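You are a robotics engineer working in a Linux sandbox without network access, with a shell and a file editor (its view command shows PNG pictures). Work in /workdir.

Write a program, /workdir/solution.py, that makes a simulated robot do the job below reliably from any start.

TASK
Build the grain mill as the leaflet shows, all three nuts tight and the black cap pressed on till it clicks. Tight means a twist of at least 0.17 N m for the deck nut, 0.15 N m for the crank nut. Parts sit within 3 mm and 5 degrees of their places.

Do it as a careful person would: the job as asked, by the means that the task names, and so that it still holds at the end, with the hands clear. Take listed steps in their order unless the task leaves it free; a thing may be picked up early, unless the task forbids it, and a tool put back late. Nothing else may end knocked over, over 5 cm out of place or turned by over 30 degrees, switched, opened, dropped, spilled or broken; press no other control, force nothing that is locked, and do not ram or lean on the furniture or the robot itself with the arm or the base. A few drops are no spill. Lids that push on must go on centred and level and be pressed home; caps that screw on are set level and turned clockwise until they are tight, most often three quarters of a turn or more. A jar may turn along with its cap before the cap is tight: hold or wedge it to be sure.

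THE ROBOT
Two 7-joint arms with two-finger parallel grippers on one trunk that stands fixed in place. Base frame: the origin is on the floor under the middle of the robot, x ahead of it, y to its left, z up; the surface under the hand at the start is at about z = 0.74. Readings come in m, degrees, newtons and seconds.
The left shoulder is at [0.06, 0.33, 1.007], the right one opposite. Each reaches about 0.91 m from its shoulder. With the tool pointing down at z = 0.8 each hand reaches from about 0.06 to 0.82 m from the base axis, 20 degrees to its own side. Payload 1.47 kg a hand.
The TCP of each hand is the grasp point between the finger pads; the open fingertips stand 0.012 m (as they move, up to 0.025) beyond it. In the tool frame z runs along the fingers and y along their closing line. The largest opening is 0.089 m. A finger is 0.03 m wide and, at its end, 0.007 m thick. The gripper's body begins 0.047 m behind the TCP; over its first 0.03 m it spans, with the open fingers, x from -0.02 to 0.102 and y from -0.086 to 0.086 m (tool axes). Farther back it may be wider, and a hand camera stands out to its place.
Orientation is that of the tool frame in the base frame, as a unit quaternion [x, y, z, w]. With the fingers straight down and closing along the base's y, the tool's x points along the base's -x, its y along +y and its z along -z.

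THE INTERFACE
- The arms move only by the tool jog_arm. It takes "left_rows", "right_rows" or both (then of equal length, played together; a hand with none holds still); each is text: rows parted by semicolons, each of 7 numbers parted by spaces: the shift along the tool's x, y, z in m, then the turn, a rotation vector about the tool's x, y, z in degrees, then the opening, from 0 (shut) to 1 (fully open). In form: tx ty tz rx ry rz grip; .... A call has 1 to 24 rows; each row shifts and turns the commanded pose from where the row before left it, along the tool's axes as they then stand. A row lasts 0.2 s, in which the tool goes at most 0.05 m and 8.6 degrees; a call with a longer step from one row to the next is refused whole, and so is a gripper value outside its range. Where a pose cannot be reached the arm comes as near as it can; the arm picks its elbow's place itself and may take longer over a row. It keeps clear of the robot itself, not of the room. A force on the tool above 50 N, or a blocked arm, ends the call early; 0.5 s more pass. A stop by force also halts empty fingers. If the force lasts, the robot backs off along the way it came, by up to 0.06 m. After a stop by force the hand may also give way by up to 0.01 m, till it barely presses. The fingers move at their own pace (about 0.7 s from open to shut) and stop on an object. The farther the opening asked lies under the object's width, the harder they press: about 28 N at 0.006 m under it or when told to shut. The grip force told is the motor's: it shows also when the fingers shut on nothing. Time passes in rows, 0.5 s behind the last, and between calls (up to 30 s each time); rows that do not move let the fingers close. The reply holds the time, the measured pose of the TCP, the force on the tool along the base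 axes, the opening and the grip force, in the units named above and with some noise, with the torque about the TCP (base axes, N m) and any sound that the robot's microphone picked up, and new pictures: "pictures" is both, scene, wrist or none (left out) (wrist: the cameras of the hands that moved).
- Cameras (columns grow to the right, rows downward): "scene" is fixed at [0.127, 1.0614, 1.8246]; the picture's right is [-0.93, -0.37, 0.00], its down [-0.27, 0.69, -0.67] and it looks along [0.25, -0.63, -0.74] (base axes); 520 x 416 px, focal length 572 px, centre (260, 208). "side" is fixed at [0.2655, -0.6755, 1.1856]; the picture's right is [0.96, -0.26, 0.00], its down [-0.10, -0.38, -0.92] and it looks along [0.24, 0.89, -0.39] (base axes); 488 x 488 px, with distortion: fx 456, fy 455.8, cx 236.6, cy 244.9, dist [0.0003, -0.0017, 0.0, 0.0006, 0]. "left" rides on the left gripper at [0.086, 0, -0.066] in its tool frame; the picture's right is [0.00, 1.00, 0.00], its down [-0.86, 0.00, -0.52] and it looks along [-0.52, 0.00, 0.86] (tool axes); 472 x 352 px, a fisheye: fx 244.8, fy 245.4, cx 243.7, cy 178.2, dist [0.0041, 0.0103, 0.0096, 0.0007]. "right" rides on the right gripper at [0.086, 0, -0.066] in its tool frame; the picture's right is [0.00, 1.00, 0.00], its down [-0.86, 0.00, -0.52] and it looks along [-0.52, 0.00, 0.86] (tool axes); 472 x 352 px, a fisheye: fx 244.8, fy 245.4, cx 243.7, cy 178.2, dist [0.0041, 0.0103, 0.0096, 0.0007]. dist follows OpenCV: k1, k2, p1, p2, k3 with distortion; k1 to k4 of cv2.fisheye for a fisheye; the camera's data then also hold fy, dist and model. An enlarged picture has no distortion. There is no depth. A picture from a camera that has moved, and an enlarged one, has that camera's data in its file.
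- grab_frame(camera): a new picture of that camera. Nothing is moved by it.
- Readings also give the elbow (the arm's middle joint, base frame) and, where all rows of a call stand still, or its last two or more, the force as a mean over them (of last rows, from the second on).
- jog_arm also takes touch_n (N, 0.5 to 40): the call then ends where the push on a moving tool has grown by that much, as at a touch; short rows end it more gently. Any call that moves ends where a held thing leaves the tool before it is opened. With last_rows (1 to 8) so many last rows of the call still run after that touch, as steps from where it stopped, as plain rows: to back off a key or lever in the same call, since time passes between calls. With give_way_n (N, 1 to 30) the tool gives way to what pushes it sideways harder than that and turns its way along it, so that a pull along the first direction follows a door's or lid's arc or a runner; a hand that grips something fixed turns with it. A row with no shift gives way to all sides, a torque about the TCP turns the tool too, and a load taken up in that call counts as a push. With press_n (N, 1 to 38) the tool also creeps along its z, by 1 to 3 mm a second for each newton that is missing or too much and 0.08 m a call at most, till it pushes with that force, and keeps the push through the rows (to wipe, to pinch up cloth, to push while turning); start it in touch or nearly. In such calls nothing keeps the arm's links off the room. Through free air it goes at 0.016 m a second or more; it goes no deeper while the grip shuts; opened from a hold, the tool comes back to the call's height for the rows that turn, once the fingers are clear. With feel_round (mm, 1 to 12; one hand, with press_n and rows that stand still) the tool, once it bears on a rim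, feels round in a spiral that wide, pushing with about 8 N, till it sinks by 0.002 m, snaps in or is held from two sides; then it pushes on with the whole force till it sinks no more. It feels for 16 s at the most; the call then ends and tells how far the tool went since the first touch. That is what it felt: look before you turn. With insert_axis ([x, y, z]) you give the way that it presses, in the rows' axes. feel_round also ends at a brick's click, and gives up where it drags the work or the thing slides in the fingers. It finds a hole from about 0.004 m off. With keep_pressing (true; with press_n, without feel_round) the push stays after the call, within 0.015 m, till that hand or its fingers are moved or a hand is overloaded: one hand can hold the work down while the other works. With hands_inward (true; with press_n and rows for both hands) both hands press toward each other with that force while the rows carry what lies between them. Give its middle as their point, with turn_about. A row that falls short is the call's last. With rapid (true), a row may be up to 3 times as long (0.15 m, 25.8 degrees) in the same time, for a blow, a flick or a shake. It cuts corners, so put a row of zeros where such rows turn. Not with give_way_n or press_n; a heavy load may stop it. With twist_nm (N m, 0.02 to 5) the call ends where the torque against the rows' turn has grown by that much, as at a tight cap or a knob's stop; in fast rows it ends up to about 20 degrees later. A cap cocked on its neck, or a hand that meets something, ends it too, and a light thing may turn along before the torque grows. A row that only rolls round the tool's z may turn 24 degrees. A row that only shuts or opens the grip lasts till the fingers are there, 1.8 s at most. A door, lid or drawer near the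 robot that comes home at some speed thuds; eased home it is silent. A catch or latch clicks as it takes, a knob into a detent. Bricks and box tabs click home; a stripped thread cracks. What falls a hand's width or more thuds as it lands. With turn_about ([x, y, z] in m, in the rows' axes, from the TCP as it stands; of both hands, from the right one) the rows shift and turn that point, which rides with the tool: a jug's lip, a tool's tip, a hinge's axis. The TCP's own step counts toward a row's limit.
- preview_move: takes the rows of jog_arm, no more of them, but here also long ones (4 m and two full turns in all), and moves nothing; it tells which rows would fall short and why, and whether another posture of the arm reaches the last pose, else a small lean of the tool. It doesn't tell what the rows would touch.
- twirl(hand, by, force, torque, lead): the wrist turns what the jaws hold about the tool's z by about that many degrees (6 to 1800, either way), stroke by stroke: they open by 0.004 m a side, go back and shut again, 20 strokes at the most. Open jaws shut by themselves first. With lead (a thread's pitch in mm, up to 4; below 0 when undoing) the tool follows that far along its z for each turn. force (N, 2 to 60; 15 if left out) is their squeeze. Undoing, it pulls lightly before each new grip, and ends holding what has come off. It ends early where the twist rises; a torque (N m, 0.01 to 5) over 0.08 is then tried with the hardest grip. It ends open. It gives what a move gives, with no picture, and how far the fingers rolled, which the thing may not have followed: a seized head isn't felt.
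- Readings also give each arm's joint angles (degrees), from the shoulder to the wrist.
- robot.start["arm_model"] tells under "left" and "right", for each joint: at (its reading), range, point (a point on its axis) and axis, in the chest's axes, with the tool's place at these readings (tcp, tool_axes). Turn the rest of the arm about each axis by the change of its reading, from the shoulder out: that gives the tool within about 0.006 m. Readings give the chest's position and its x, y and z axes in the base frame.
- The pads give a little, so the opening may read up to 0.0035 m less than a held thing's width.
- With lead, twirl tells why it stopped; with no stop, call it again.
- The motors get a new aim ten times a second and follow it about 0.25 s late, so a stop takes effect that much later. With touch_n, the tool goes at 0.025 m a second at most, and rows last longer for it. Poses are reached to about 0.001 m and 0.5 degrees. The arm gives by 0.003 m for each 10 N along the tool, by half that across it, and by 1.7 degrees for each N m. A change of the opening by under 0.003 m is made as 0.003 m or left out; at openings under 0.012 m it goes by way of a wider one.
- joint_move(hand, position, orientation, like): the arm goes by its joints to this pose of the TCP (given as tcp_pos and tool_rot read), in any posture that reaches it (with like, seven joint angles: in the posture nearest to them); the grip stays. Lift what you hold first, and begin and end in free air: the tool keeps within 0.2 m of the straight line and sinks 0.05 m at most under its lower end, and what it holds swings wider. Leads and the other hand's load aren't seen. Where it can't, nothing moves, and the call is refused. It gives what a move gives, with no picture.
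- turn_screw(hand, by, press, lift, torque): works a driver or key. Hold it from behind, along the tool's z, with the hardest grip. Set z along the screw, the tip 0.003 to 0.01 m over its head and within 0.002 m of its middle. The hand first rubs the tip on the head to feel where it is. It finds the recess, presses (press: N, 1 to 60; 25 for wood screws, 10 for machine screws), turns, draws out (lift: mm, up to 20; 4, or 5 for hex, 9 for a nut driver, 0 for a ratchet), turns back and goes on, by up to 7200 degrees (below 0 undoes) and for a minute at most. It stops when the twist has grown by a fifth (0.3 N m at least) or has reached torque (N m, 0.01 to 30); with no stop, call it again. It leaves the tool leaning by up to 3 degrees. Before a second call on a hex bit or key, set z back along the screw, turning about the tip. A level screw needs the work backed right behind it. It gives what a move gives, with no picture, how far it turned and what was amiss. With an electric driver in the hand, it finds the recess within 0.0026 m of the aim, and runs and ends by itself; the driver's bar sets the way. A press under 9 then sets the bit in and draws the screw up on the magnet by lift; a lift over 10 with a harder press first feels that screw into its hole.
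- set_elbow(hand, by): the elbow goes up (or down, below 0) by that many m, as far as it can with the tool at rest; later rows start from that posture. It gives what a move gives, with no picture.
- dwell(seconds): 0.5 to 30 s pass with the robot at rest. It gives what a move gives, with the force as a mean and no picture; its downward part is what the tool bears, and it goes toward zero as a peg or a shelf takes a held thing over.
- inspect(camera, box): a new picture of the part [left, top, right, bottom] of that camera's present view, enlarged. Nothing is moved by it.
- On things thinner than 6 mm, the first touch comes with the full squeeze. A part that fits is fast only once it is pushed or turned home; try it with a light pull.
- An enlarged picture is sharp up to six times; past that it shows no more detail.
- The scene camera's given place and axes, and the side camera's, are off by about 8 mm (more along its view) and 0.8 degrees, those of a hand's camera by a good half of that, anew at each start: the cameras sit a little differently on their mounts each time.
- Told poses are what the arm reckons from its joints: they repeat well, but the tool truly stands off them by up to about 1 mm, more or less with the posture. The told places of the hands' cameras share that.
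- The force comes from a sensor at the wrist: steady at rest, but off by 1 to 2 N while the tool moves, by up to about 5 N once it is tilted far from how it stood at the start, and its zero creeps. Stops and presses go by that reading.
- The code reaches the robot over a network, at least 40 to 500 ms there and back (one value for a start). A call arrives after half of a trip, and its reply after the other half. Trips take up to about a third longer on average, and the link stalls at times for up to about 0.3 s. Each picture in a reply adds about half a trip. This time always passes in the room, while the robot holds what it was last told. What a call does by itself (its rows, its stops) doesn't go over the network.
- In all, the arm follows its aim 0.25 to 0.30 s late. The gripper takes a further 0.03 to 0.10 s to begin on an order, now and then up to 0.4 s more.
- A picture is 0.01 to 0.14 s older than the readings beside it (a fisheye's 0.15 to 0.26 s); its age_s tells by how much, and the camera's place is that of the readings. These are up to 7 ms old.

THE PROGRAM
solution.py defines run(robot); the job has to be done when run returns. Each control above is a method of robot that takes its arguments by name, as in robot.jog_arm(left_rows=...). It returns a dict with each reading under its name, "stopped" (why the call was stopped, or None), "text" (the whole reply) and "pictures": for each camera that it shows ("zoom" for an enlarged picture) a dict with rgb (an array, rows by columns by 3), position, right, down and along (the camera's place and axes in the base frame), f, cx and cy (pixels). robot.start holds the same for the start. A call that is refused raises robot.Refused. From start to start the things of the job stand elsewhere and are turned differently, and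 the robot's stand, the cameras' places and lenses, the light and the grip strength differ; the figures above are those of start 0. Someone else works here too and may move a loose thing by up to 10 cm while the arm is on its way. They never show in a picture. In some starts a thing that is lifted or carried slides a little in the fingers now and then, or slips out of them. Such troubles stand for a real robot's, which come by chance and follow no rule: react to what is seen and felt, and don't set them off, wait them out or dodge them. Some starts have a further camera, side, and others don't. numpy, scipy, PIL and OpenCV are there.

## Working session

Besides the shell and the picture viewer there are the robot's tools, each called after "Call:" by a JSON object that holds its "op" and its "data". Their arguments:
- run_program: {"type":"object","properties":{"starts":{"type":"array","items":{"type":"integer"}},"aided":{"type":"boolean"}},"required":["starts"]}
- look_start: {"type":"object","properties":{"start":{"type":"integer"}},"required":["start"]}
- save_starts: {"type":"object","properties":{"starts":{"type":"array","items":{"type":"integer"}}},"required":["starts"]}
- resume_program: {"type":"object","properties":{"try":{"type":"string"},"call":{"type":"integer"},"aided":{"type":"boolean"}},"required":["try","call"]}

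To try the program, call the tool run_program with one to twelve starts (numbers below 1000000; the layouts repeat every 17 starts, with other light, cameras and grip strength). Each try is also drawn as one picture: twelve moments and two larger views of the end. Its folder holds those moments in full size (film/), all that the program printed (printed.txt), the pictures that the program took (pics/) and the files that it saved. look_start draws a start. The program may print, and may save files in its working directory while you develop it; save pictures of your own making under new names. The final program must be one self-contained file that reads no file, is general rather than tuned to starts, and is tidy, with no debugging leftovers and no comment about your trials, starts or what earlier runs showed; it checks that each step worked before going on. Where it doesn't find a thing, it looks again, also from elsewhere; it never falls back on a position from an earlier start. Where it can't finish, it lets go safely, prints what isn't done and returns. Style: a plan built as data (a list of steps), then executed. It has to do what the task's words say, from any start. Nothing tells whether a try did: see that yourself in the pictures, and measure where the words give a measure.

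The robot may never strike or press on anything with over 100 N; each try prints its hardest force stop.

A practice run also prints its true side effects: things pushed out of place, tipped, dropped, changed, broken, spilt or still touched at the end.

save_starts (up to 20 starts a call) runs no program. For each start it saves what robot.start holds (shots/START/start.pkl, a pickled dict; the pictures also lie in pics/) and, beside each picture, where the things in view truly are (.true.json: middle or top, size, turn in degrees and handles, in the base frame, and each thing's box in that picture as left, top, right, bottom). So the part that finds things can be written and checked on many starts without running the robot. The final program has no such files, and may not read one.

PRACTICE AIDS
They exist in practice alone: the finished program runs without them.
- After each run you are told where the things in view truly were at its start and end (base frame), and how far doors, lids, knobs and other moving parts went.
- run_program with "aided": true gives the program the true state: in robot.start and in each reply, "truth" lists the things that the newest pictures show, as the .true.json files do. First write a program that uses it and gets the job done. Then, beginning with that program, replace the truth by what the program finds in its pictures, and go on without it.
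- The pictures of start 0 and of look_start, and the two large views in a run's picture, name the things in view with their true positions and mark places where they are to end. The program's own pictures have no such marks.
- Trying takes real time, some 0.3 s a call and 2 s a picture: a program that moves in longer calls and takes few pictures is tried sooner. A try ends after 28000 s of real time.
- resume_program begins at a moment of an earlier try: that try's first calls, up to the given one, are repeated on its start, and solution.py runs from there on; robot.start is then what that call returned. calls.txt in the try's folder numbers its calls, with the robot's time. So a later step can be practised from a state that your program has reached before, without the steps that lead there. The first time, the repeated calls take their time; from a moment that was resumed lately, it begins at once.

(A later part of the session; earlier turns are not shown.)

```bash
cd /workdir && cat src/e_arm.py src/g_bench.py
```

```text
# ----------------------------------------------------------------------------
# One arm: reach, moves and pictures
# ----------------------------------------------------------------------------

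UPPER_ARM, FOREARM, WRIST_OFFSET, WRIST_TO_TCP = 297.7, 351.2, 76.0, 247.0
ROWS_A_CALL = 24


class Trouble(Exception):
    """A step did not go as it should."""


class Dropped(Trouble):
    """The held part has left the fingers."""


def tool_pose(position, bearing, lean=0.0):
    """Fingers down, the camera toward the bearing, and the fingertips swung that way by the lean."""
    return frame(position, (0, 0, bearing)) @ spin(y=-lean) @ spin(x=180)


def bearing_of(tool):
    return math.degrees(math.atan2(tool[0, 1], -tool[1, 1]))


class Arm:
    def __init__(self, robot, side):
        self.robot, self.side = robot, side
        self.outward = 1 if side == 'left' else -1
        start = robot.start
        self.shoulder = 1000 * (np.array(start['chest position']) + start['arm_model'][side]['point'][0])
        self.lens = start['pictures'][side]
        self.frame_size = np.array(self.lens['rgb'].shape[1::-1])
        self.clicked = False
        self.held = self.in_hand = self.held_width = None
        self.note(start)
        self.aim, self.opening = self.pose, FULL_OPENING
        self.mount = self.told_mount = inverse(self.pose) @ told_pose(self.lens)
        self.parking = tool_pose((560, 600 * self.outward, 1050), 30 * self.outward)

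    def call(self, control, **arguments):
        try:
            return getattr(self.robot, control)(**arguments)
        except self.robot.Refused as refusal:
            raise Trouble(f'the robot refused: {refusal}') from None

    def note(self, reply):
        """Takes over this arm's readings."""
        self.reply = reply
        self.pose = frame(1000 * np.array(reply[f'{self.side}_tcp_pos']))
        self.pose[:3, :3] = Rotation.from_quat(reply[f'{self.side}_tool_rot']).as_matrix()
        self.force = np.array(reply[f'{self.side}_contact_force'])
        self.torque = np.array(reply[f'{self.side}_ft_torque'])
        self.width = 1000 * reply[f'{self.side}_gripper_width']
        self.joints = reply[f'{self.side}_joint angles']
        self.at_rest = False
        self.clicked |= any(word in str(reply.get('heard')) for word in ('snap', 'click'))
        if self.held and ('left the tool' in str(reply.get('stopped')) or self.width < self.held_width - 4):
            self.aim = self.pose
            raise Dropped(f'the {self.held.kind} slipped out of the fingers')

    # Reach

    def azimuth(self, pose):
        x, y, _ = pose[:3, 3] - self.shoulder
        return math.degrees(math.atan2(y, x))

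    def posture(self, tools):
        """Wrist distance and joint angles with the elbow up, for a stack of tool poses."""
        along = tools[..., :3, 2]
        foot = tools[..., :3, 3] - WRIST_TO_TCP * along - self.shoulder
        offset = unit(foot * [1, 1, 0])
        for _ in range(6):
            wrist = foot - WRIST_OFFSET * offset
            span = norm(wrist)
            level = unit(wrist * [1, 1, 0])
            rise = np.arcsin(wrist[..., 2] / span)
            bend_low = np.arccos(np.clip((span ** 2 + FOREARM ** 2 - UPPER_ARM ** 2) / (2 * span * FOREARM), -1, 1))
            bend_high = np.arccos(np.clip((span ** 2 - FOREARM ** 2 + UPPER_ARM ** 2) / (2 * span * UPPER_ARM), -1, 1))
            pitch = (rise - bend_low - math.radians(12.75))[..., None]
            forearm, above = level * np.cos(pitch) + UP * np.sin(pitch), UP * np.cos(pitch) - level * np.sin(pitch)
            offset = unit(forearm - along * np.sum(forearm * along, -1, keepdims=True))
        mirror = -self.outward
        joints = np.degrees([
            mirror * np.arctan2(level[..., 1], level[..., 0]),
            math.radians(79.84) - rise - bend_high,
            0 * span,
            math.radians(22.9) + bend_low + bend_high,
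            mirror * np.arctan2(np.sum(along * np.cross(UP, level), -1), -np.sum(along * above, -1)),
            np.arccos(np.clip(np.sum(forearm * along, -1), -1, 1)),
            mirror * np.arctan2(-np.sum(offset * tools[..., :3, 1], -1), np.sum(offset * tools[..., :3, 0], -1))])
        return span, joints

    def strain(self, tools):
        """0 for poses that suit the arm, more near its limits, and infinite beyond them."""
        span, joints = self.posture(np.asarray(tools))
        slack = np.array([(644 - span) / 45, (span - 200) / 100, (165 - np.abs(joints[6])) / 30,
                          (joints[5] - 12) / 25, (115 - np.abs(joints[4])) / 60])
        return np.where(slack.min(0) < 0, np.inf, np.sum(np.maximum(1 - slack, 0) ** 2, 0))

    # Moves

    def line(self, start, end, step=45.0, turn=8.0):
        """Poses along a straight move; the wrist rolls the way that keeps it within its range."""
        first, last = (self.azimuth(p) + wrap(bearing_of(p) - self.azimuth(p)) for p in (start, end))
        unturned = spin(z=-first) @ start
        rest = rotation_vector(inverse(unturned) @ spin(z=-last) @ end)
        way = end[:3, 3] - start[:3, 3]
        count = max(1, math.ceil(norm(way) / step), math.ceil((abs(last - first) + norm(rest)) / turn))
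        poses = []
        for part in np.arange(1, count + 1) / count:
            pose = spin(z=first + part * (last - first)) @ unturned @ frame(turn=part * rest)
            pose[:3, 3] = start[:3, 3] + part * way
            poses.append(pose)
        return poses

    def rows(self, poses, openings):
        steps = [inverse(a) @ b for a, b in zip([self.aim] + poses, poses)]
        return '; '.join(' '.join(f'{v:.6f}' for v in (*s[:3, 3] / 1000, *rotation_vector(s), o / FULL_OPENING))
                         for s, o in zip(steps, openings))

    def follow(self, poses, openings=None, **options):
        """Jogs through the poses. Returns why it stopped early, or None."""
        openings = openings or [self.opening] * len(poses)
        for first in range(0, len(poses), ROWS_A_CALL):
            part = slice(first, first + ROWS_A_CALL)
            reply = self.call('jog_arm', **{f'{self.side}_rows': self.rows(poses[part], openings[part])}, **options)
            self.note(reply)
            self.aim, self.opening = poses[part][-1], openings[part][-1]
            reason = reply['stopped'] or next((key for key in reply if 'out of reach' in key), None)
            if reason:
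                self.aim = self.pose
                return reason
        return None

    def route(self, *targets, step=45.0):
        return [pose for start, end in zip((self.aim,) + targets, targets) for pose in self.line(start, end, step)]

    def move(self, *targets, step=45.0, **options):
        return self.follow(self.route(*targets, step=step), **options)

    def settle(self, target):
        """Aims anew, in free air, till the readings agree with the target."""
        for _ in range(2):
            miss = change_between(self.pose, target)
            if norm(miss[:2]) < 0.45 and abs(miss[2]) < 0.9 and norm(miss[3:]) < 0.4:
                break
            self.aim = self.pose
            self.move(target, target, step=15)

    def within_reach(self, pose):
        """The pose, drawn toward the shoulder if the arm cannot stretch that far."""
        inward = unit((self.shoulder - pose[:3, 3]) * [1, 1, 0])
        while self.posture(pose)[0] > 642:
            pose = moved(pose, 2 * inward)
        return pose

    def stretched(self, pose):
        """The pose, pushed away from the shoulder till the upper arm leans forward."""
        outward = unit((pose[:3, 3] - self.shoulder) * [1, 1, 0])
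        while self.posture(pose)[1][1] < 15:
            pose = moved(pose, 5 * outward)
        return pose

    def jaws(self, opening):
        self.follow([self.aim], [float(np.clip(opening, 0, FULL_OPENING))])

    def rest(self):
        """Waits till the readings stand still."""
        while not self.at_rest:
            before = self.pose
            self.note(self.call('dwell', seconds=0.5))
            self.at_rest = norm(before[:3, 3] - self.pose[:3, 3]) < 1.0

    def unwind(self, target):
        """Goes to the pose by its joints, into the plain elbow-up posture."""
        self.note(self.call('joint_move', hand=self.side, position=list(target[:3, 3] / 1000),
                            orientation=list(Rotation.from_matrix(target[:3, :3]).as_quat()),
                            like=[float(j) for j in self.posture(target)[1]]))
        self.aim = target

    # Pictures

    def fisheye_pixels(self, tool, points):
        rays = apply(inverse(tool @ self.mount), points)
        off = np.hypot(rays[:, 0], rays[:, 1])
        angle = np.arctan2(off, rays[:, 2])
        bent = angle * (1 + sum(k * angle ** (2 * i + 2) for i, k in enumerate(self.lens['dist'])))
        return rays[:, :2] * (bent / np.maximum(off, 1e-9))[:, None] * [self.lens['f'], self.lens['fy']] \
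            + [self.lens['cx'], self.lens['cy']]

    def would_see(self, tool, points):
        """Which points the camera would see past the fingers and what they hold."""
        pixels = self.fisheye_pixels(tool, points)
        bodies = [(finger_shape(round(self.opening)), tool)] + ([(self.held.shape, tool @ self.in_hand)] if self.held else [])
        return np.all((pixels > 10) & (pixels < self.frame_size - 10), 1) & ~hidden(points, (tool @ self.mount)[:3, 3], bodies)

    def picture(self, points, most=300):
        """An enlarged picture that takes in these points. The arm has to be at rest, since pictures come late."""
        self.rest()
        pixels, size = self.fisheye_pixels(self.pose, points), self.frame_size
        low, high = np.clip(pixels.min(0), 0, size), np.clip(pixels.max(0), 0, size)
        side = int(np.clip((high - low).max() + 12, 78, most))
        corner = np.clip((low + high - side) / 2, 0, size - side).astype(int)
        zoom = self.call('inspect', camera=self.side, box=[int(v) for v in (*corner, *(corner + side))])['pictures']['zoom']
        tool = told_pose(zoom) @ inverse(self.told_mount)       # the camera's axes are told more finely than the tool's
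        tool[:3, 3] = self.pose[:3, 3]
        return View(zoom, tool, self.mount, self.width)

    def pose_to_see(self, point, bearing, lean, distance, above=5.0):
        """The tool pose that has the point at this distance, so many degrees off the lens axis, away from the fingers."""
        tool = tool_pose((0, 0, 0), bearing, lean)
        ray = distance * np.array([0, -math.sin(math.radians(above)), math.cos(math.radians(above))])
        return moved(tool, np.asarray(point) - apply(tool @ self.mount, ray))


# ----------------------------------------------------------------------------
# What is where, and the ways between
# ----------------------------------------------------------------------------

TABLE_BODY = Shape([Box((250, 1100), 900, (TABLE - 50, TABLE))], pitch=500), np.eye(4)
SWING_HEIGHT = TABLE + 300
TABLE_SPOTS = [(480, 490), (730, 490), (730, 200), (480, 200), (480, -380), (730, -380), (730, -90), (480, -90)]


@dataclass(eq=False)
class Thing:
    kind: str
    pose: np.ndarray
    origin: np.ndarray = None   # where it was taken up

    @property
    def shape(self):
        return SHAPES[self.kind]

    @property
    def body(self):
        return self.shape, self.pose

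    @property
    def middle(self):
        return apply(self.pose, self.shape.middle)


def standing(pose):
    return frame((*pose[:2, 3], TABLE), (0, 0, heading(pose)))


class Bench:
    """The things on the table, the mill as far as it is built, and the two arms."""

    def __init__(self, robot):
        self.arms = [Arm(robot, side) for side in ('left', 'right')]
        self.loose, self.mill, self.walls, self.lost = [], {}, [], {}

    def bodies(self, but=None):
        return [thing.body for thing in (*self.loose, *self.mill.values()) if thing is not but]

    def obstacles(self, but=None):
        return self.bodies(but) + self.walls

    def stock(self, kind):
        """The loose things of this kind, the nearest first."""
        return sorted((thing for thing in self.loose if thing.kind == kind), key=lambda thing: thing.pose[0, 3])

    # Ways

    def gap(self, arm, tool, opening, reach=12.0):
        """The least gap between the hand, with what it holds, and all else."""
        bodies = hand_bodies(tool, opening)
        if arm.held:
            bodies.append((arm.held.shape, tool @ arm.in_hand))
        other = self.other(arm)
        others = self.obstacles() + hand_bodies(other.pose, other.opening) + [TABLE_BODY]
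        return min(clearance(body, others, reach) for body in bodies)

    def travel(self, arm, target, opening=None):
        """Goes up as far as needed, across, and down to the target."""
        opening = arm.opening if opening is None else opening
        arm.aim = start = arm.pose
        room = 22 if arm.held else 15

        def gap(pose):
            return self.gap(arm, pose, max(opening, arm.opening), room + 1)

        ends = [(pose[:3, 3], gap(pose) - 1) for pose in (start, target)]
        tight = min(3, *(least for _, least in ends))

        def wanted(pose):
            return min(room, *(least + 0.2 * norm((pose[:3, 3] - place)[:2]) for place, least in ends))

        for height in np.arange(max(start[2, 3], target[2, 3]), TABLE + 500, 25):
            corners = [raised(pose, height - pose[2, 3]) for pose in (start, target)]
            across = [arm.within_reach(pose) for pose in corners[:1] + arm.line(*corners, step=30)]
            up, down = arm.line(start, across[0], step=30), arm.line(across[-1], target, step=30)
            if all(gap(pose) >= wanted(pose) for pose in across) and all(gap(pose) >= tight for pose in up + down):
                break
        else:
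            raise Trouble('no free way for the hand')
        poses = arm.route(*up, *across[1:], *down, target)
        reason = arm.follow(poses, [opening] * len(poses))
        if reason:
            raise Trouble(f'the arm was stopped on its way: {reason}')

    def swing(self, arm, target):
        """Goes by the joints, high over everything, to above the target. That brings the elbow back up."""
        def high(pose):
            return arm.within_reach(raised(pose, max(SWING_HEIGHT - pose[2, 3], 0)))

        if arm.pose[2, 3] < SWING_HEIGHT - 10:
            self.travel(arm, high(arm.pose))
        arm.unwind(arm.stretched(high(target)))

    def park(self, arm):
        if norm(arm.pose[:3, 3] - arm.parking[:3, 3]) > 5:
            self.swing(arm, arm.parking)

    def take_turn(self, arm):
        """Gets the other arm out of this one's way."""
        self.park(self.other(arm))

    def head_for(self, arm, target, opening=None):
        """Travels to the target with the other arm out of the way, and in a plain posture."""
        self.take_turn(arm)
        if arm.joints[1] < 0 or not -15 < arm.joints[2] < 60:
            self.swing(arm, target)
        self.travel(arm, target, opening)

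    def other(self, arm):
        return self.arms[self.arms[0] is arm]

    def nearer_arm(self, point):
        return self.arms[int(point[1] < 0)]

    # The first look round

    def overview(self, arm, spot, bearing=0.0, distance=450.0):
        """A picture of the table round this spot, from high above."""
        point = np.array([*spot, TABLE])
        far = norm((point - arm.shoulder)[:2]) > 560
        self.head_for(arm, arm.within_reach(arm.pose_to_see(point, bearing, 30 if far else 15, distance, 14)), FULL_OPENING)
        camera = arm.pose @ arm.mount
        square = apply(inverse(camera), point) + 0.445 * distance * np.array([(1, 0, 0), (-1, 0, 0), (0, 1, 0), (0, -1, 0)])
        return arm.picture(apply(camera, square))

    def survey(self):
        """Looks the table over, finds the base, calibrates both hand cameras on it and finds the parts."""
        views = []
        for arm in self.arms:
            self.park(arm)
        for spot in TABLE_SPOTS:
            arm = self.nearer_arm(spot)
            views.append((arm, self.overview(arm, spot)))
        masks = [paint_masks(view) for _, view in views]
        self.walls = [slab for (_, view), mask in zip(views, masks) for slab in leaflets(view, mask)]
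        seen = [sighting for (_, view), mask in zip(views, masks) for sighting in sightings('base', view, mask)]
        self.mill['base'] = Thing('base', standing(max(seen, key=lambda sighting: sighting.score).pose))
        for arm in reversed(self.arms):
            self.calibrate(arm)
        for arm, view in views:
            view.pose = view.tool @ arm.mount
        self.adopt([sighting for (_, view), mask in zip(views, masks) for kind in STOCK
                    for sighting in sightings(kind, view, mask)], STOCK)

    def calibrate(self, arm):
        self.take_turn(arm)
        base = self.mill['base']
        views, fits = [], []
        for turn, lean in ((-100, 0), (-45, 25), (45, 25), (100, 0)):
            def cost(choice):
                off_turn, off_lean, above = choice
                tool = arm.pose_to_see(base.middle, arm.azimuth(base.pose) + turn + off_turn, lean + off_lean, 280, above)
                return arm.strain(tool) + abs(off_turn) / 40 + abs(off_lean) / 15 + abs(above - 8) / 20 \
                    + 10 * (tool[2, 3] < TABLE + 195), tool
            choices = itertools.product((-30, -15, 0, 15, 30), (-20, -10, 0, 10, 20, 30), (0, 8, 16))
            self.travel(arm, min(map(cost, choices), key=lambda entry: entry[0])[1])
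            view = arm.picture(apply(base.pose, 1.1 * base.shape.corners))
            pose, score = best_shift(*base.body, view, grid(25, 1.2), 3)
            if score > 0.4:
                views.append(view)
                fits.append(fit_edges(base.shape, pose, view, belief([10, 10, 10, 2, 2, 3]), widths=(6, 5, 4, 3, 2, 1.5, 1, 1)))
        if len(fits) < 3:
            raise Trouble('the base is not where it was seen')
        error, pose = solve_mount(views, fits, base.pose)
        arm.mount, base.pose = arm.mount @ error, standing(pose)

    def search(self, kind):
        """Looks for a thing of this kind: where it was last, if it was seen at all, and then all over the table."""
        if kind not in LOOKS:
            self.overview(self.nearer_arm(self.lost[kind]), self.lost[kind][:2])
            raise RuntimeError('cannot seek ' + kind)
        last = self.lost.get(kind, self.mill['base'].middle)[:2]
        for spot in [last] + sorted(TABLE_SPOTS, key=lambda spot: norm(spot - last)):
            view = self.overview(self.nearer_arm(spot), spot)
            self.adopt(sightings(kind, view, paint_masks(view)), {kind: 1})
            if self.stock(kind):
                return
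        raise Trouble(f'the {kind} is nowhere to be seen')

    def adopt(self, seen, wanted):
        """Takes the best sightings as things, so many of each kind as wanted. Those far from the base count for less."""
        wanted = dict(wanted)

        def worth(sighting):
            away = norm(sighting.pose[:2, 3] - self.mill['base'].pose[:2, 3])
            return sighting.score * math.exp(-(max(away - 400, 0) / 250) ** 2)

        for sighting in sorted(seen, key=worth, reverse=True):
            body = SHAPES[sighting.kind], sighting.pose
            if worth(sighting) > 0.3 and wanted.get(sighting.kind) and not any(overlap(body, other) for other in self.bodies()):
                wanted[sighting.kind] -= 1
                self.loose += [Thing(kind, sighting.pose @ frame(at))
                               for kind, at in MADE_OF.get(sighting.kind, [(sighting.kind, (0, 0, 0))])]
```

```bash
cd /workdir && cat src/b_parts.py src/c_vision.py src/d_find.py
```

```text
# ----------------------------------------------------------------------------
# The kit and the gripper, in millimetres. A part's origin is in its underside.
# ----------------------------------------------------------------------------

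def base_shape():
    """Plate, grooved posts and studs; the drawer's side is -y."""
    z = (17, 93)
    solids = [Box(74.7, 74.7, (0, 17))]
    for s in (-1, 1):
        inner, groove, outer = (38.1 * s, 43.6 * s), (43.6 * s, 52.5 * s), (52.5 * s, 58 * s)
        solids += [Box(inner, (-58, -38.1), z), Box(groove, (-58, -43.6), z), Box(outer, (-58, -38.1), z),
                   Box(inner, (38.1, 43.6), z), Box(outer, (38.1, 43.6), z),
                   Box((43.6 * s, 58 * s), (43.6, 52.5), z), Box((38.1 * s, 58 * s), (52.5, 58), z),
                   *lathe((93, 3), (116, 3), (117, 2), x=48 * s, y=48 * s)]
    return Shape(solids, pitch=2.0)


def panel_boxes(notched, y=0.0, z=0.0):
    faces = (y - 3.9, y + 3.9)
    if not notched:
        return [Box(42.8, faces, (z, z + 73.8))]
    return [Box(8.55, faces, (z, z + 38.4))] + [Box((8.55 * s, 42.8 * s), faces, (z, z + 73.8)) for s in (-1, 1)]


def bridge_shape():
    solids = [Cone(0, 19.9, 11)]
    for s in (-1, 1):
        solids += [Box((8.5 * s, 43.3 * s), 10.55, (0, 11.5)), Box((43.3 * s, 51.7 * s), 7.55, (3.9, 11.5))]
    return Shape(solids, [Cone(2, 29, 4.3), Cone(18.9, 19.9, 4.3, 5.3)], pitch=1.2)


def hopper_shape():
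    return Shape(lathe((0, 20), (7.2, 20), (36.2, 47), (44, 47)),
                 lathe((0, 17.2), (7.2, 17.2), (36.2, 43.5), (44, 43.5))
                 + [Cone(-20, 70, 17.1), Cone(22, 70, 30), Cone(31, 70, 38.2), Cone(36.3, 70, 43.4)],
                 [Cone(36, 44, 13.5)] + [Box((12 * s, 45 * s), 4, (39, 44)) for s in (-1, 1)], bore(36, 44, 9.35, 1.0))


def nut_shape(height, radius):
    return Shape([Cone(0, height, radius), Cone(1.2, height - 1.2, radius + 0.3)], bore(0, height, 3.4, 0.65), pitch=0.7)


SHAPES = {
    'base': base_shape(),
    'plain panel': Shape(panel_boxes(False)),
    'notched panel': Shape(panel_boxes(True)),
    'drawer': Shape([Box(36.5, (-41, -33.3), (0, 71.8)), Box(36, (-33.3, 56.7), (0, 29.4)), Box(5, (-56.3, -41), (19, 29))],
                    [Box(31.2, (-33.3, 52), (3.7, 29.4)), Box(31.2, (-33.3, 52), (3.7, 40))]),
    'bridge': bridge_shape(),
    'spindle': Shape([Cone(0, 18, 4), Cone(18, 21, 8), Box(3.88, 3.88, (21, 109.5)),
                      *lathe((109.5, 2.9), (121, 2.9), (122, 2))], pitch=1.0),
    'gap ring': Shape([Cone(0, 7, 10.5)], bore(0, 7, 6.08, 0.7), pitch=0.7),
    'cone burr': Shape([Cone(0, 21, 17.5, 11.05)], square_hole(0, 21, 4.45), pitch=0.7),
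    'deck': Shape([Box(59.9, 59.9, (0, 11.9))],
                  bore(0, 11.9, 24.4) + bore(0, 11.9, 3.55, x=48, y=48) + bore(0, 11.9, 3.55, x=-48, y=-48)),
    'ring burr': Shape(lathe((0, 23.45), (18, 23.45), (18, 29), (27, 29)),
                       lathe((-9, 18.8), (0, 18.8), (12, 16.8), (18, 16.8), (18, 21), (26, 21), (27, 22), (36, 22))
                       + [Cone(-20, 50, 16.7), Cone(18.1, 50, 20.9)],
                       pitch=1.0),
    'deck nut': nut_shape(12, 10.95),
    'hopper': hopper_shape(),
    'sleeve': Shape([Cone(0, 50, 8.95)], bore(0, 50, 6.03, 0.7), pitch=0.8),
    'crank': Shape([Cone(0, 12, 11.2), Box((9, 66), 5.85, (1.8, 9.8)), Cone(0, 12, 8.9, x=72.3),
                    *lathe((12, 3.47), (51.3, 3.47), (52, 2.8), x=72.3)], square_hole(0, 12, 4.45), pitch=1.0),
    'crank nut': nut_shape(11, 12.45),
    'crank grip': Shape(lathe((0, 9), (8, 12.5), (22, 12.5), (30, 9)), bore(0, 30, 3.8, 0.8), pitch=0.8),
    'cap': Shape(lathe((0, 8), (11, 8), (14, 5)), pitch=0.6),
    'rack': Shape([Box(34.8, (y0, y1), (0, 19.2)) for y0, y1 in ((-52, -40.5), (-31.5, -4.5), (4.5, 31.5), (40.5, 52))]
                  + [Box(34.8, 52, (0, 6))]),
    'stand': Shape([Cone(0, 20, 24)], [Cone(5, 29, 4.4)], pitch=1.0),
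}
RACK_SLOTS = (-36, 0, 36)
SHAPES['loaded rack'] = Shape(SHAPES['rack'].solids + [box for y in RACK_SLOTS for box in panel_boxes(y != 0, y, 6)], pitch=2.5)

FULL_OPENING = 89.0
PAD_HALF_WIDTH = 16.0


def finger_reach(opening):
    """How far the fingertips stand beyond the TCP: they swing on 55 mm links."""
    return math.sqrt(55 ** 2 - (35.5 - (FULL_OPENING - opening) / 2) ** 2) - 29.7


@functools.lru_cache(maxsize=None)
def finger_shape(opening):
    tip, face = finger_reach(opening), opening / 2
    solids = [Box(26, 51, (-80, -46))]
    for s in (-1, 1):
        def across(y0, y1):
            return (face + y0) * s, (face + y1) * s
        solids += [Box(PAD_HALF_WIDTH, across(0, 6.8), (tip - 41.5, tip)),
                   Box(9.5, across(6.8, 12.3), (tip - 41.5, tip - 7.5)),
                   Box(14, across(2.5, 19), (tip - 62, tip - 41.5)),
                   Box(11, across(19, 33), (tip - 72, tip - 47)),
                   Box(8, (45 * s, (62 + 0.3 * opening) * s), (tip - 100, tip - 57)),
                   Box(15, (12 * s, (face + 14) * s), (-52, tip - 56))]
    return Shape(solids, pitch=3.0)


HAND_BODY = Shape([Box(32, 49, (-115, -80)), Box(39, 44, (-160, -115)), Box(50, 50, (-270, -160)),
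                   Box((-57, -32), 17, (-124, -81)), Box((74, 110), 14, (-94, -58)),
                   Box((55, 84), 7, (-113, -82)), Box((32, 55), 7, (-132, -102))], pitch=4.0)


def hand_bodies(tool, opening):
    return [(finger_shape(round(opening)), tool), (HAND_BODY, tool)]


# ----------------------------------------------------------------------------
# Pictures, and fitting a shape's edges to them
# ----------------------------------------------------------------------------

RAY_STEPS = np.concatenate([np.arange(0.6, 6, 0.9), np.arange(6, 40, 2.0), np.arange(40, 150, 3.5)])


def told_pose(picture):
    pose = frame(1000 * np.asarray(picture['position']))
    pose[:3, :3] = Rotation.from_matrix(np.stack([picture[axis] for axis in ('right', 'down', 'along')], 1)).as_matrix()
    return pose


class View:
    """An enlarged picture of a hand camera."""

    def __init__(self, picture, tool, mount, opening):
        self.tool, self.pose, self.opening = tool, tool @ mount, opening
        self.focal = float(picture['f'])
        self.centre = np.array([picture['cx'], picture['cy']], float) - 0.5
        self.rgb = picture['rgb']
        self.size = np.array(self.rgb.shape[1::-1])
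        tones = cv2.GaussianBlur(np.sqrt(self.rgb.astype(np.float32) + 6), (0, 0), 1.0)
        self.slopes = [cv2.Sobel(tones, cv2.CV_32F, *order, scale=1 / 8) for order in ((1, 0), (0, 1))]
        self.noise = max(float(np.percentile(norm(self.slopes[0][::3, ::3]), 35)), 0.006)
        self._edge_maps = {}

    def pixels(self, in_camera):
        return in_camera[..., :2] / np.maximum(in_camera[..., 2:], 1.0) * self.focal + self.centre

    def project(self, points):
        return self.pixels(apply(inverse(self.pose), points))

    def shows(self, pixels, border=2):
        return np.all((pixels > border) & (pixels < self.size - 1 - border), -1)

    def on_level(self, pixels, z):
        """Where the rays through these pixels meet the level z."""
        flat = (np.asarray(pixels, float) - self.centre) / self.focal
        rays = np.concatenate([flat, np.ones(flat.shape[:-1] + (1,))], -1) @ self.pose[:3, :3].T
        return self.pose[:3, 3] + rays * ((z - self.pose[2, 3]) / np.minimum(rays[..., 2:], -1e-3))

    def strength(self, pixels, normals):
        """How sharply the picture changes along the normals, in units of its noise; pixels are n x m x 2."""
        x, y = np.ascontiguousarray(np.moveaxis(pixels, -1, 0), np.float32)
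        gx, gy = (cv2.remap(slope, x, y, cv2.INTER_LINEAR) for slope in self.slopes)
        nx, ny = normals[:, 0, None, None], normals[:, 1, None, None]
        return np.maximum(norm(gx * nx + gy * ny) - 0.5 * norm(gx * ny - gy * nx), 0) / self.noise

    def edge_maps(self, slack):
        """For eight directions of the normal, how clear an edge lies within so many pixels (0 to 1)."""
        if not self._edge_maps:
            angle = np.pi * np.arange(8) / 8
            gx, gy = self.slopes
            maps = []
            for nx, ny in zip(np.cos(angle).astype(np.float32), np.sin(angle).astype(np.float32)):
                power = np.maximum(norm(gx * nx + gy * ny) - 0.5 * norm(gx * ny - gy * nx), 0) / self.noise
                power = np.maximum(power - cv2.blur(power, (9, 9)) * 0.7 - 1, 0)
                maps.append(power / (power + 4))
            self._edge_maps[0] = np.array(maps)
        if slack not in self._edge_maps:
            disc = cv2.getStructuringElement(cv2.MORPH_ELLIPSE, (2 * slack + 1,) * 2)
            self._edge_maps[slack] = np.array([cv2.GaussianBlur(cv2.dilate(m, disc), (0, 0), 0.3 + slack / 2)
                                               for m in self._edge_maps[0]])
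        return self._edge_maps[slack]

    def scale(self, point):
        """Millimetres a pixel at that point."""
        return float(apply(inverse(self.pose), point)[2]) / self.focal

    def edges_across(self, pixels, normals, reach):
        """Offsets and weights of the picture's edges along each normal."""
        offsets = np.arange(-math.ceil(reach) - 2, math.ceil(reach) + 3, dtype=float)
        power = self.strength(pixels[:, None] + offsets[None, :, None] * normals[:, None], normals)
        before, here, after = power[:, :-2], power[:, 1:-1], power[:, 2:]
        peak = (here >= before) & (here > after) & (here > 2.5)
        where = offsets[1:-1] + np.where(peak, 0.5 * (after - before) / np.maximum(2 * here - before - after, 1e-6), 0)
        rival = cv2.dilate(here, np.ones((1, 9), np.uint8))
        return where, peak * here ** 2 / (here ** 2 + 0.5 * rival ** 2 + 40) * 1.5


def hidden(points, eye, bodies):
    """Which points cannot be seen from the eye for the bodies, given as (shape, pose)."""
    rays = unit(eye - points)
    out = np.zeros(len(points), bool)
    for shape, pose in bodies:
        local = inverse(pose)
        start, along = apply(local, points), rays @ local[:3, :3].T
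        with np.errstate(divide='ignore', invalid='ignore'):
            sides = np.stack([(shape.low - start) / along, (shape.high - start) / along])
        enter, leave = np.maximum(np.nanmax(sides.min(0), 1), 0), np.nanmin(sides.max(0), 1)
        test = np.flatnonzero((leave > enter + 0.3) & (enter < norm(eye - points) - 25) & ~out)
        if len(test):
            steps = enter[test, None] + RAY_STEPS[RAY_STEPS < (leave - enter)[test].max() + 1]
            probes = start[test, None] + steps[..., None] * along[test, None]
            out[test] = np.any(shape.distance(probes, 0.01) < -0.05, 1)
    return out


def visible_edges(shape, pose, view, bodies=(), most=1400):
    """Edge points and tangents (in the shape's frame) that the view can see, and the length that each stands for."""
    eye = view.pose[:3, 3]
    points, tangents = shape.edges(apply(inverse(pose), eye))
    keep = np.flatnonzero(view.shows(view.project(apply(pose, points))))
    length = shape.pitch * max(len(keep) / most, 1)
    keep = np.random.default_rng(0).permutation(keep)[:most]
    bodies = [(shape, pose), (finger_shape(round(view.opening)), view.tool), *bodies]
    keep = keep[~hidden(apply(pose, points[keep]), eye, bodies)]
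    return points[keep], tangents[keep], length


def edge_pixels(view, pose, points, tangents):
    """Pixels and unit normals of a shape's edge points."""
    pixels = view.project(apply(pose, points))
    along = unit(view.project(apply(pose, points + 0.2 * tangents)) - pixels)
    return pixels, np.stack([-along[:, 1], along[:, 0]], 1)


def nudged(pose, change):
    """The pose shifted by change[:3] and turned about its own origin by change[3:], both in base axes."""
    out = frame(turn=change[3:]) @ pose
    out[:3, 3] = pose[:3, 3] + change[:3]
    return out


def change_between(pose, other):
    return np.concatenate([other[:3, 3] - pose[:3, 3], rotation_vector(other @ inverse(pose))])


def belief(spread, axes=np.eye(4), pivot=(0, 0, 0)):
    """The information matrix of a pose known to these spreads of shift and turn, along these axes.

    The pivot is the point, from the pose's origin, that the spreads of shift hold for."""
    lever = np.eye(6)
    lever[:3, 3:] = np.radians(np.cross(np.eye(3), pivot)).T
    to_axes = np.kron(np.eye(2), axes[:3, :3].T) @ lever
    return to_axes.T @ np.diag(1 / np.square(spread)) @ to_axes


def grid(radius, step, axes=np.eye(4)[:3, :2]):
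    """Shifts that cover a disc in the plane of two axes."""
    line = np.arange(-math.floor(radius / step), math.floor(radius / step) + 1) * step
    flat = np.stack(np.meshgrid(line, line), -1).reshape(-1, 2)
    return flat[norm(flat) <= radius] @ axes.T


def best_shift(shape, pose, view, shifts, slack, bodies=()):
    """The shifted pose whose edges lie best on the picture's, and how well (0 to 1)."""
    points, tangents, _ = visible_edges(shape, pose, view, bodies, most=400)
    if len(points) < 12:
        return pose, 0.0
    _, normals = edge_pixels(view, pose, points, tangents)
    direction = np.round(np.arctan2(normals[:, 1], normals[:, 0]) / np.pi * 8).astype(int) % 8
    pixels = np.clip(np.round(view.project(apply(pose, points) + shifts[:, None])).astype(int), 0, view.size - 1)
    scores = view.edge_maps(slack)[direction, pixels[..., 1], pixels[..., 0]].mean(1)
    return moved(pose, shifts[np.argmax(scores)]), float(scores.max())


@dataclass
class Fit:
    pose: np.ndarray
    information: np.ndarray
    support: float
    length: float


def fit_edges(shape, pose, view, prior, bodies=(), widths=(4, 3, 2, 1.5, 1, 1), anchor=None):
    """Moves the shape till its edges lie on the picture's. The prior draws it toward the anchor pose."""
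    anchor = pose if anchor is None else anchor
    information, support, seen_from = np.zeros((6, 6)), np.zeros(1), None
    for width in widths:
        if seen_from is None or norm(apply(pose, shape.corners) - seen_from).max() > 1.0:
            seen_from = apply(pose, shape.corners)
            points, tangents, length = visible_edges(shape, pose, view, bodies)
        if len(points) < 12:
            return Fit(pose, information, 0.0, 0.0)
        pixels, normals = edge_pixels(view, pose, points, tangents)
        offsets, weights = view.edges_across(pixels, normals, 3 * width + 1)
        scale = view.scale(apply(pose, shape.middle))
        weights = weights * np.exp(-0.5 * (offsets / math.hypot(width, 0.08 / scale)) ** 2)
        mass = weights.sum(1)
        misses, support = (weights * offsets).sum(1) / np.maximum(mass, 1e-9), mass / (mass + 0.3)
        placed = apply(pose, points)
        depth = apply(inverse(view.pose), placed)[:, 2:]
        lens = np.column_stack([normals * view.focal, -np.sum(normals * (pixels - view.centre), 1)])
        push = lens / depth @ view.pose[:3, :3].T
        slopes = np.hstack([push, np.radians(np.cross(placed - pose[:3, 3], push))])
        trust = support * length / 8 / (0.4 ** 2 + (0.1 / scale) ** 2)
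        information = slopes.T @ (slopes * trust[:, None])
        pull = slopes.T @ (trust * misses) + prior @ change_between(pose, anchor)
        pose = nudged(pose, np.linalg.solve(information + prior, pull))
    return Fit(pose, information, float(support.mean()), len(points) * length)


def find_near(shape, pose, view, prior, bodies, reach, axes, turns, heights):
    """The best fit near the pose: within reach along two axes, at one of these turns and one of these heights."""
    scale = view.scale(apply(pose, shape.middle))
    slack = int(np.clip(round(0.6 / scale), 1, 5))
    shifts = grid(reach, slack * scale, axes)
    tries = [max((best_shift(shape, raised(pose, height) @ spin(z=turn), view, shifts, slack, bodies) for turn in turns),
                 key=lambda entry: entry[1]) for height in heights]
    scores = [score for _, score in tries]
    peaks = sorted((i for i, score in enumerate(scores) if score == max(scores[max(i - 2, 0):i + 3])), key=lambda i: -scores[i])
    fits = []
    for i in {0, *peaks[:2]}:
        anchor = frame(pose[:3, 3] + UP * heights[i], rotation_vector(tries[i][0]))
        fit = fit_edges(shape, tries[i][0], view, prior, bodies, (1.5 * slack + 1,) * 3 + (slack + 0.5, 2, 1.5, 1, 1), anchor)
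        fits.append((fit.support + 0.02 * (i == 0), i, fit))
    return max(fits)[2]


def solve_mount(views, fits, pose):
    """The error in the camera's mount and a thing's pose, from fits of that thing in views from several sides."""
    priors = np.concatenate([[4.0] * 3, [0.5] * 3, [30, 30, 0.5, 0.1, 0.1, 10]])
    arm_scatter = np.diag(np.square([0.35] * 3 + [0.06] * 3))
    unknowns = np.zeros(12)

    def misses(values):
        error, placed = frame(values[:3], values[3:6]), nudged(pose, values[6:])
        return [change_between(fit.pose, view.pose @ inverse(view.pose @ error) @ placed) for view, fit in zip(views, fits)]

    weights = [np.linalg.inv(np.linalg.inv(fit.information + 1e-6 * np.eye(6)) + arm_scatter) for fit in fits]
    for _ in range(3):
        here = np.array(misses(unknowns))
        slopes = np.stack([(misses(unknowns + 0.01 * axis) - here) / 0.01 for axis in np.eye(12)], -1)
        matrix = np.diag(priors ** -2.0) + sum(s.T @ w @ s for s, w in zip(slopes, weights))
        pull = unknowns / priors ** 2 + sum(s.T @ w @ m for s, w, m in zip(slopes, weights, here))
        unknowns -= np.linalg.solve(matrix, pull)
    return frame(unknowns[:3], unknowns[3:6]), nudged(pose, unknowns[6:])


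# ----------------------------------------------------------------------------
# Finding things on the table
# ----------------------------------------------------------------------------

TABLE = 740.0

# Brightness, redness and blueness as log ratios to the table's: means, then spreads.
PAINTS = {
    'table': ((-0.1, 0.0, 0.0), (0.3, 0.02, 0.022)),
    'light wood': ((-0.45, 0.31, -0.19), (0.35, 0.04, 0.04)),
    'dark wood': ((-1.05, 0.35, -0.09), (0.35, 0.06, 0.07)),
    'green': ((-0.75, -0.13, 0.04), (0.25, 0.045, 0.04)),
    'steel': ((-0.1, 0.1, 0.14), (0.4, 0.035, 0.04)),
    'iron': ((-0.7, 0.05, 0.13), (0.3, 0.04, 0.06)),
    'black': ((-1.3, 0.06, 0.14), (0.3, 0.06, 0.07)),
    'brass': ((-0.35, 0.26, -0.58), (0.5, 0.1, 0.14)),
    'copper': ((-1.1, 0.8, -0.47), (0.4, 0.16, 0.16)),
    'red': ((-0.9, 0.8, 0.05), (0.3, 0.2, 0.06)),
}

# Each thing's paint, and the least turn about its axis that leaves its look the same (0: round).
LOOKS = {
    'base': ('green', 360), 'loaded rack': ('light wood', 180), 'drawer': ('dark wood', 360),
    'bridge': ('steel', 180), 'stand': ('dark wood', 0), 'gap ring': ('red', 0), 'cone burr': ('iron', 90),
    'deck': ('light wood', 180), 'ring burr': ('iron', 0), 'deck nut': ('brass', 0), 'hopper': ('copper', 180),
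    'sleeve': ('brass', 0), 'crank': ('green', 360), 'crank nut': ('steel', 0), 'crank grip': ('dark wood', 0),
    'cap': ('black', 0),
}

STOCK = {kind: 2 if kind == 'deck nut' else 1 for kind in LOOKS if kind != 'base'}
MADE_OF = {
    'loaded rack': [('rack', (0, 0, 0))] + [('notched panel' if y else 'plain panel', (0, y, 6)) for y in RACK_SLOTS],
    'stand': [('stand', (0, 0, 0)), ('spindle', (0, 0, 5))],
}

STANDING = belief([8, 8, 0.5, 0.1, 0.1, 5])
PROPPED = belief([8, 8, 8, 6, 6, 5])


def paint_masks(view):
    """For each paint, which pixels may show it."""
    logs = np.log(cv2.GaussianBlur(view.rgb.astype(np.float32), (0, 0), 0.9) + 8)
    tints = np.stack([logs[..., 1], logs[..., 0] - logs[..., 1], logs[..., 2] - logs[..., 1]], -1)
    some = tints[::4, ::4].reshape(-1, 3)
    green = some[(some[:, 1] < -0.03) & (some[:, 2] < 0.05) & (some[:, 0] > np.percentile(some[:, 0], 30))]
    tints -= np.median(green if len(green) else some, 0)
    off = {name: norm((tints - np.float32(mean)) / np.float32(spread)) for name, (mean, spread) in PAINTS.items()}
    return {name: (far < 3.2) & (far <= off['table']) for name, far in off.items()}


def blobs(mask, least, most):
    """The pixels of each patch of the mask whose area lies between these."""
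    mask = cv2.morphologyEx(mask.astype(np.uint8), cv2.MORPH_OPEN, np.ones((2, 2), np.uint8))
    count, labels, stats, _ = cv2.connectedComponentsWithStats(cv2.morphologyEx(mask, cv2.MORPH_CLOSE, np.ones((3, 3))))
    return [np.argwhere(labels == i)[:, ::-1] for i in range(1, count) if least <= stats[i, cv2.CC_STAT_AREA] <= most]


def square_headings(view, blob):
    """The two headings, short of a quarter turn, along or across which most of a patch's edges run."""
    near = np.zeros(view.size[::-1], np.uint8)
    near[blob[:, 1], blob[:, 0]] = 1
    rows, columns = np.nonzero(cv2.dilate(near, np.ones((5, 5))))
    gx, gy = (slope[rows, columns] for slope in view.slopes)
    xx, xy, yy = np.sum(gx * gx, 1), np.sum(gx * gy, 1), np.sum(gy * gy, 1)
    across = 0.5 * np.arctan2(2 * xy, xx - yy)
    pixels = np.stack([columns, rows], 1)
    run = view.on_level(pixels + np.stack([-np.sin(across), np.cos(across)], 1), TABLE) - view.on_level(pixels, TABLE)
    votes = np.bincount(np.round(np.degrees(np.arctan2(run[:, 1], run[:, 0]))).astype(int) % 90, np.sqrt(xx + yy), 90)
    votes = sum(np.roll(votes, step) * (3 - abs(step)) for step in range(-2, 3))
    first = int(np.argmax(votes))
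    return first, int(np.argmax(votes * (np.abs(wrap(np.arange(90) - first, 90)) > 8)))


def match(shape, pose, view, bodies=()):
    """How well the shape's edges lie on the picture's (0 to 1)."""
    return best_shift(shape, pose, view, np.zeros((1, 3)), 1, bodies)[1]


def patch_of(view, pixels):
    """The convex patch round these pixels, as a mask."""
    hull = cv2.convexHull(np.round(pixels).astype(np.int32))
    return cv2.fillConvexPoly(np.zeros(view.size[::-1], np.uint8), hull, 1)


def bare_share(patch, masks):
    """How much of a band round the patch is bare table."""
    band = cv2.dilate(patch, np.ones((11, 11))) > cv2.dilate(patch, np.ones((5, 5)))
    return masks['table'][band].mean() if band.any() else 0.0


@dataclass
class Sighting:
    kind: str
    pose: np.ndarray
    score: float


def sightings(kind, view, masks):
    """Each place where the view seems to show this kind of thing standing on the table."""
    shape, (paint, period) = SHAPES[kind], LOOKS[kind]
    scale = view.scale(view.on_level(view.centre, TABLE))
    extent = (shape.high - shape.low) / scale
    footprint = extent[0] * extent[1]
    slack = 1 + int(shape.radius / scale > 30) + int(shape.radius / scale > 70)
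    found = []
    for blob in blobs(masks[paint], 0.15 * footprint, 2.5 * footprint + extent[0] * extent[2]):
        middle = view.on_level(blob.mean(0), TABLE + shape.middle[2])
        if not view.shows(blob.mean(0), 0.4 * shape.radius / scale) or bare_share(patch_of(view, blob), masks) < 0.15:
            continue
        turns = [first + quarter for first in square_headings(view, blob) for quarter in range(0, period, 90)] or [0]
        tries = [best_shift(shape, frame(middle, (0, 0, turn)) @ frame(-shape.middle), view,
                            grid(5 + 0.4 * shape.radius, slack * scale), slack) for turn in turns]
        for pose, score in sorted(tries, key=lambda entry: -entry[1])[:4]:
            if score > 0.35:
                pose = fit_edges(shape, pose, view, PROPPED if kind == 'deck' else STANDING,
                                 widths=(slack + 1,) * 2 * slack + (1.5, 1, 1)).pose
                outline = view.project(apply(pose, shape.sparse))
                patch = patch_of(view, outline)
                painted = masks[paint][patch > 0].mean() if patch.any() else 0.0
                score = match(shape, pose, view) * math.sqrt(painted * view.shows(outline).mean()) * bare_share(patch, masks)
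                found.append(Sighting(kind, pose, score))
    return found


def overlap(one, other):
    """Whether two things, given as (shape, pose), cannot both be there."""
    gap = norm((apply(one[1], one[0].middle) - apply(other[1], other[0].middle))[:2])
    return gap < 10 or clearance(one, [other]) < -2.5


def leaflets(view, masks):
    """A slab, as (shape, pose), for each leaflet in view. They lean back from a foot that faces the robot."""
    scale = view.scale(view.on_level(view.centre, TABLE))
    slabs = []
    for blob in blobs(masks['steel'], 4000 / scale ** 2, np.inf):
        x, y, _ = view.on_level(blob, TABLE).T
        foot = np.percentile(x, 0.5)
        sides = np.percentile(y[x < foot + 25], (0.5, 99.5)) + (-10, 10)
        slabs.append((Shape([Box((0, 60), sides, (0, 290))], pitch=12), frame((foot, 0, TABLE), (0, 25, 0))))
    return slabs
```

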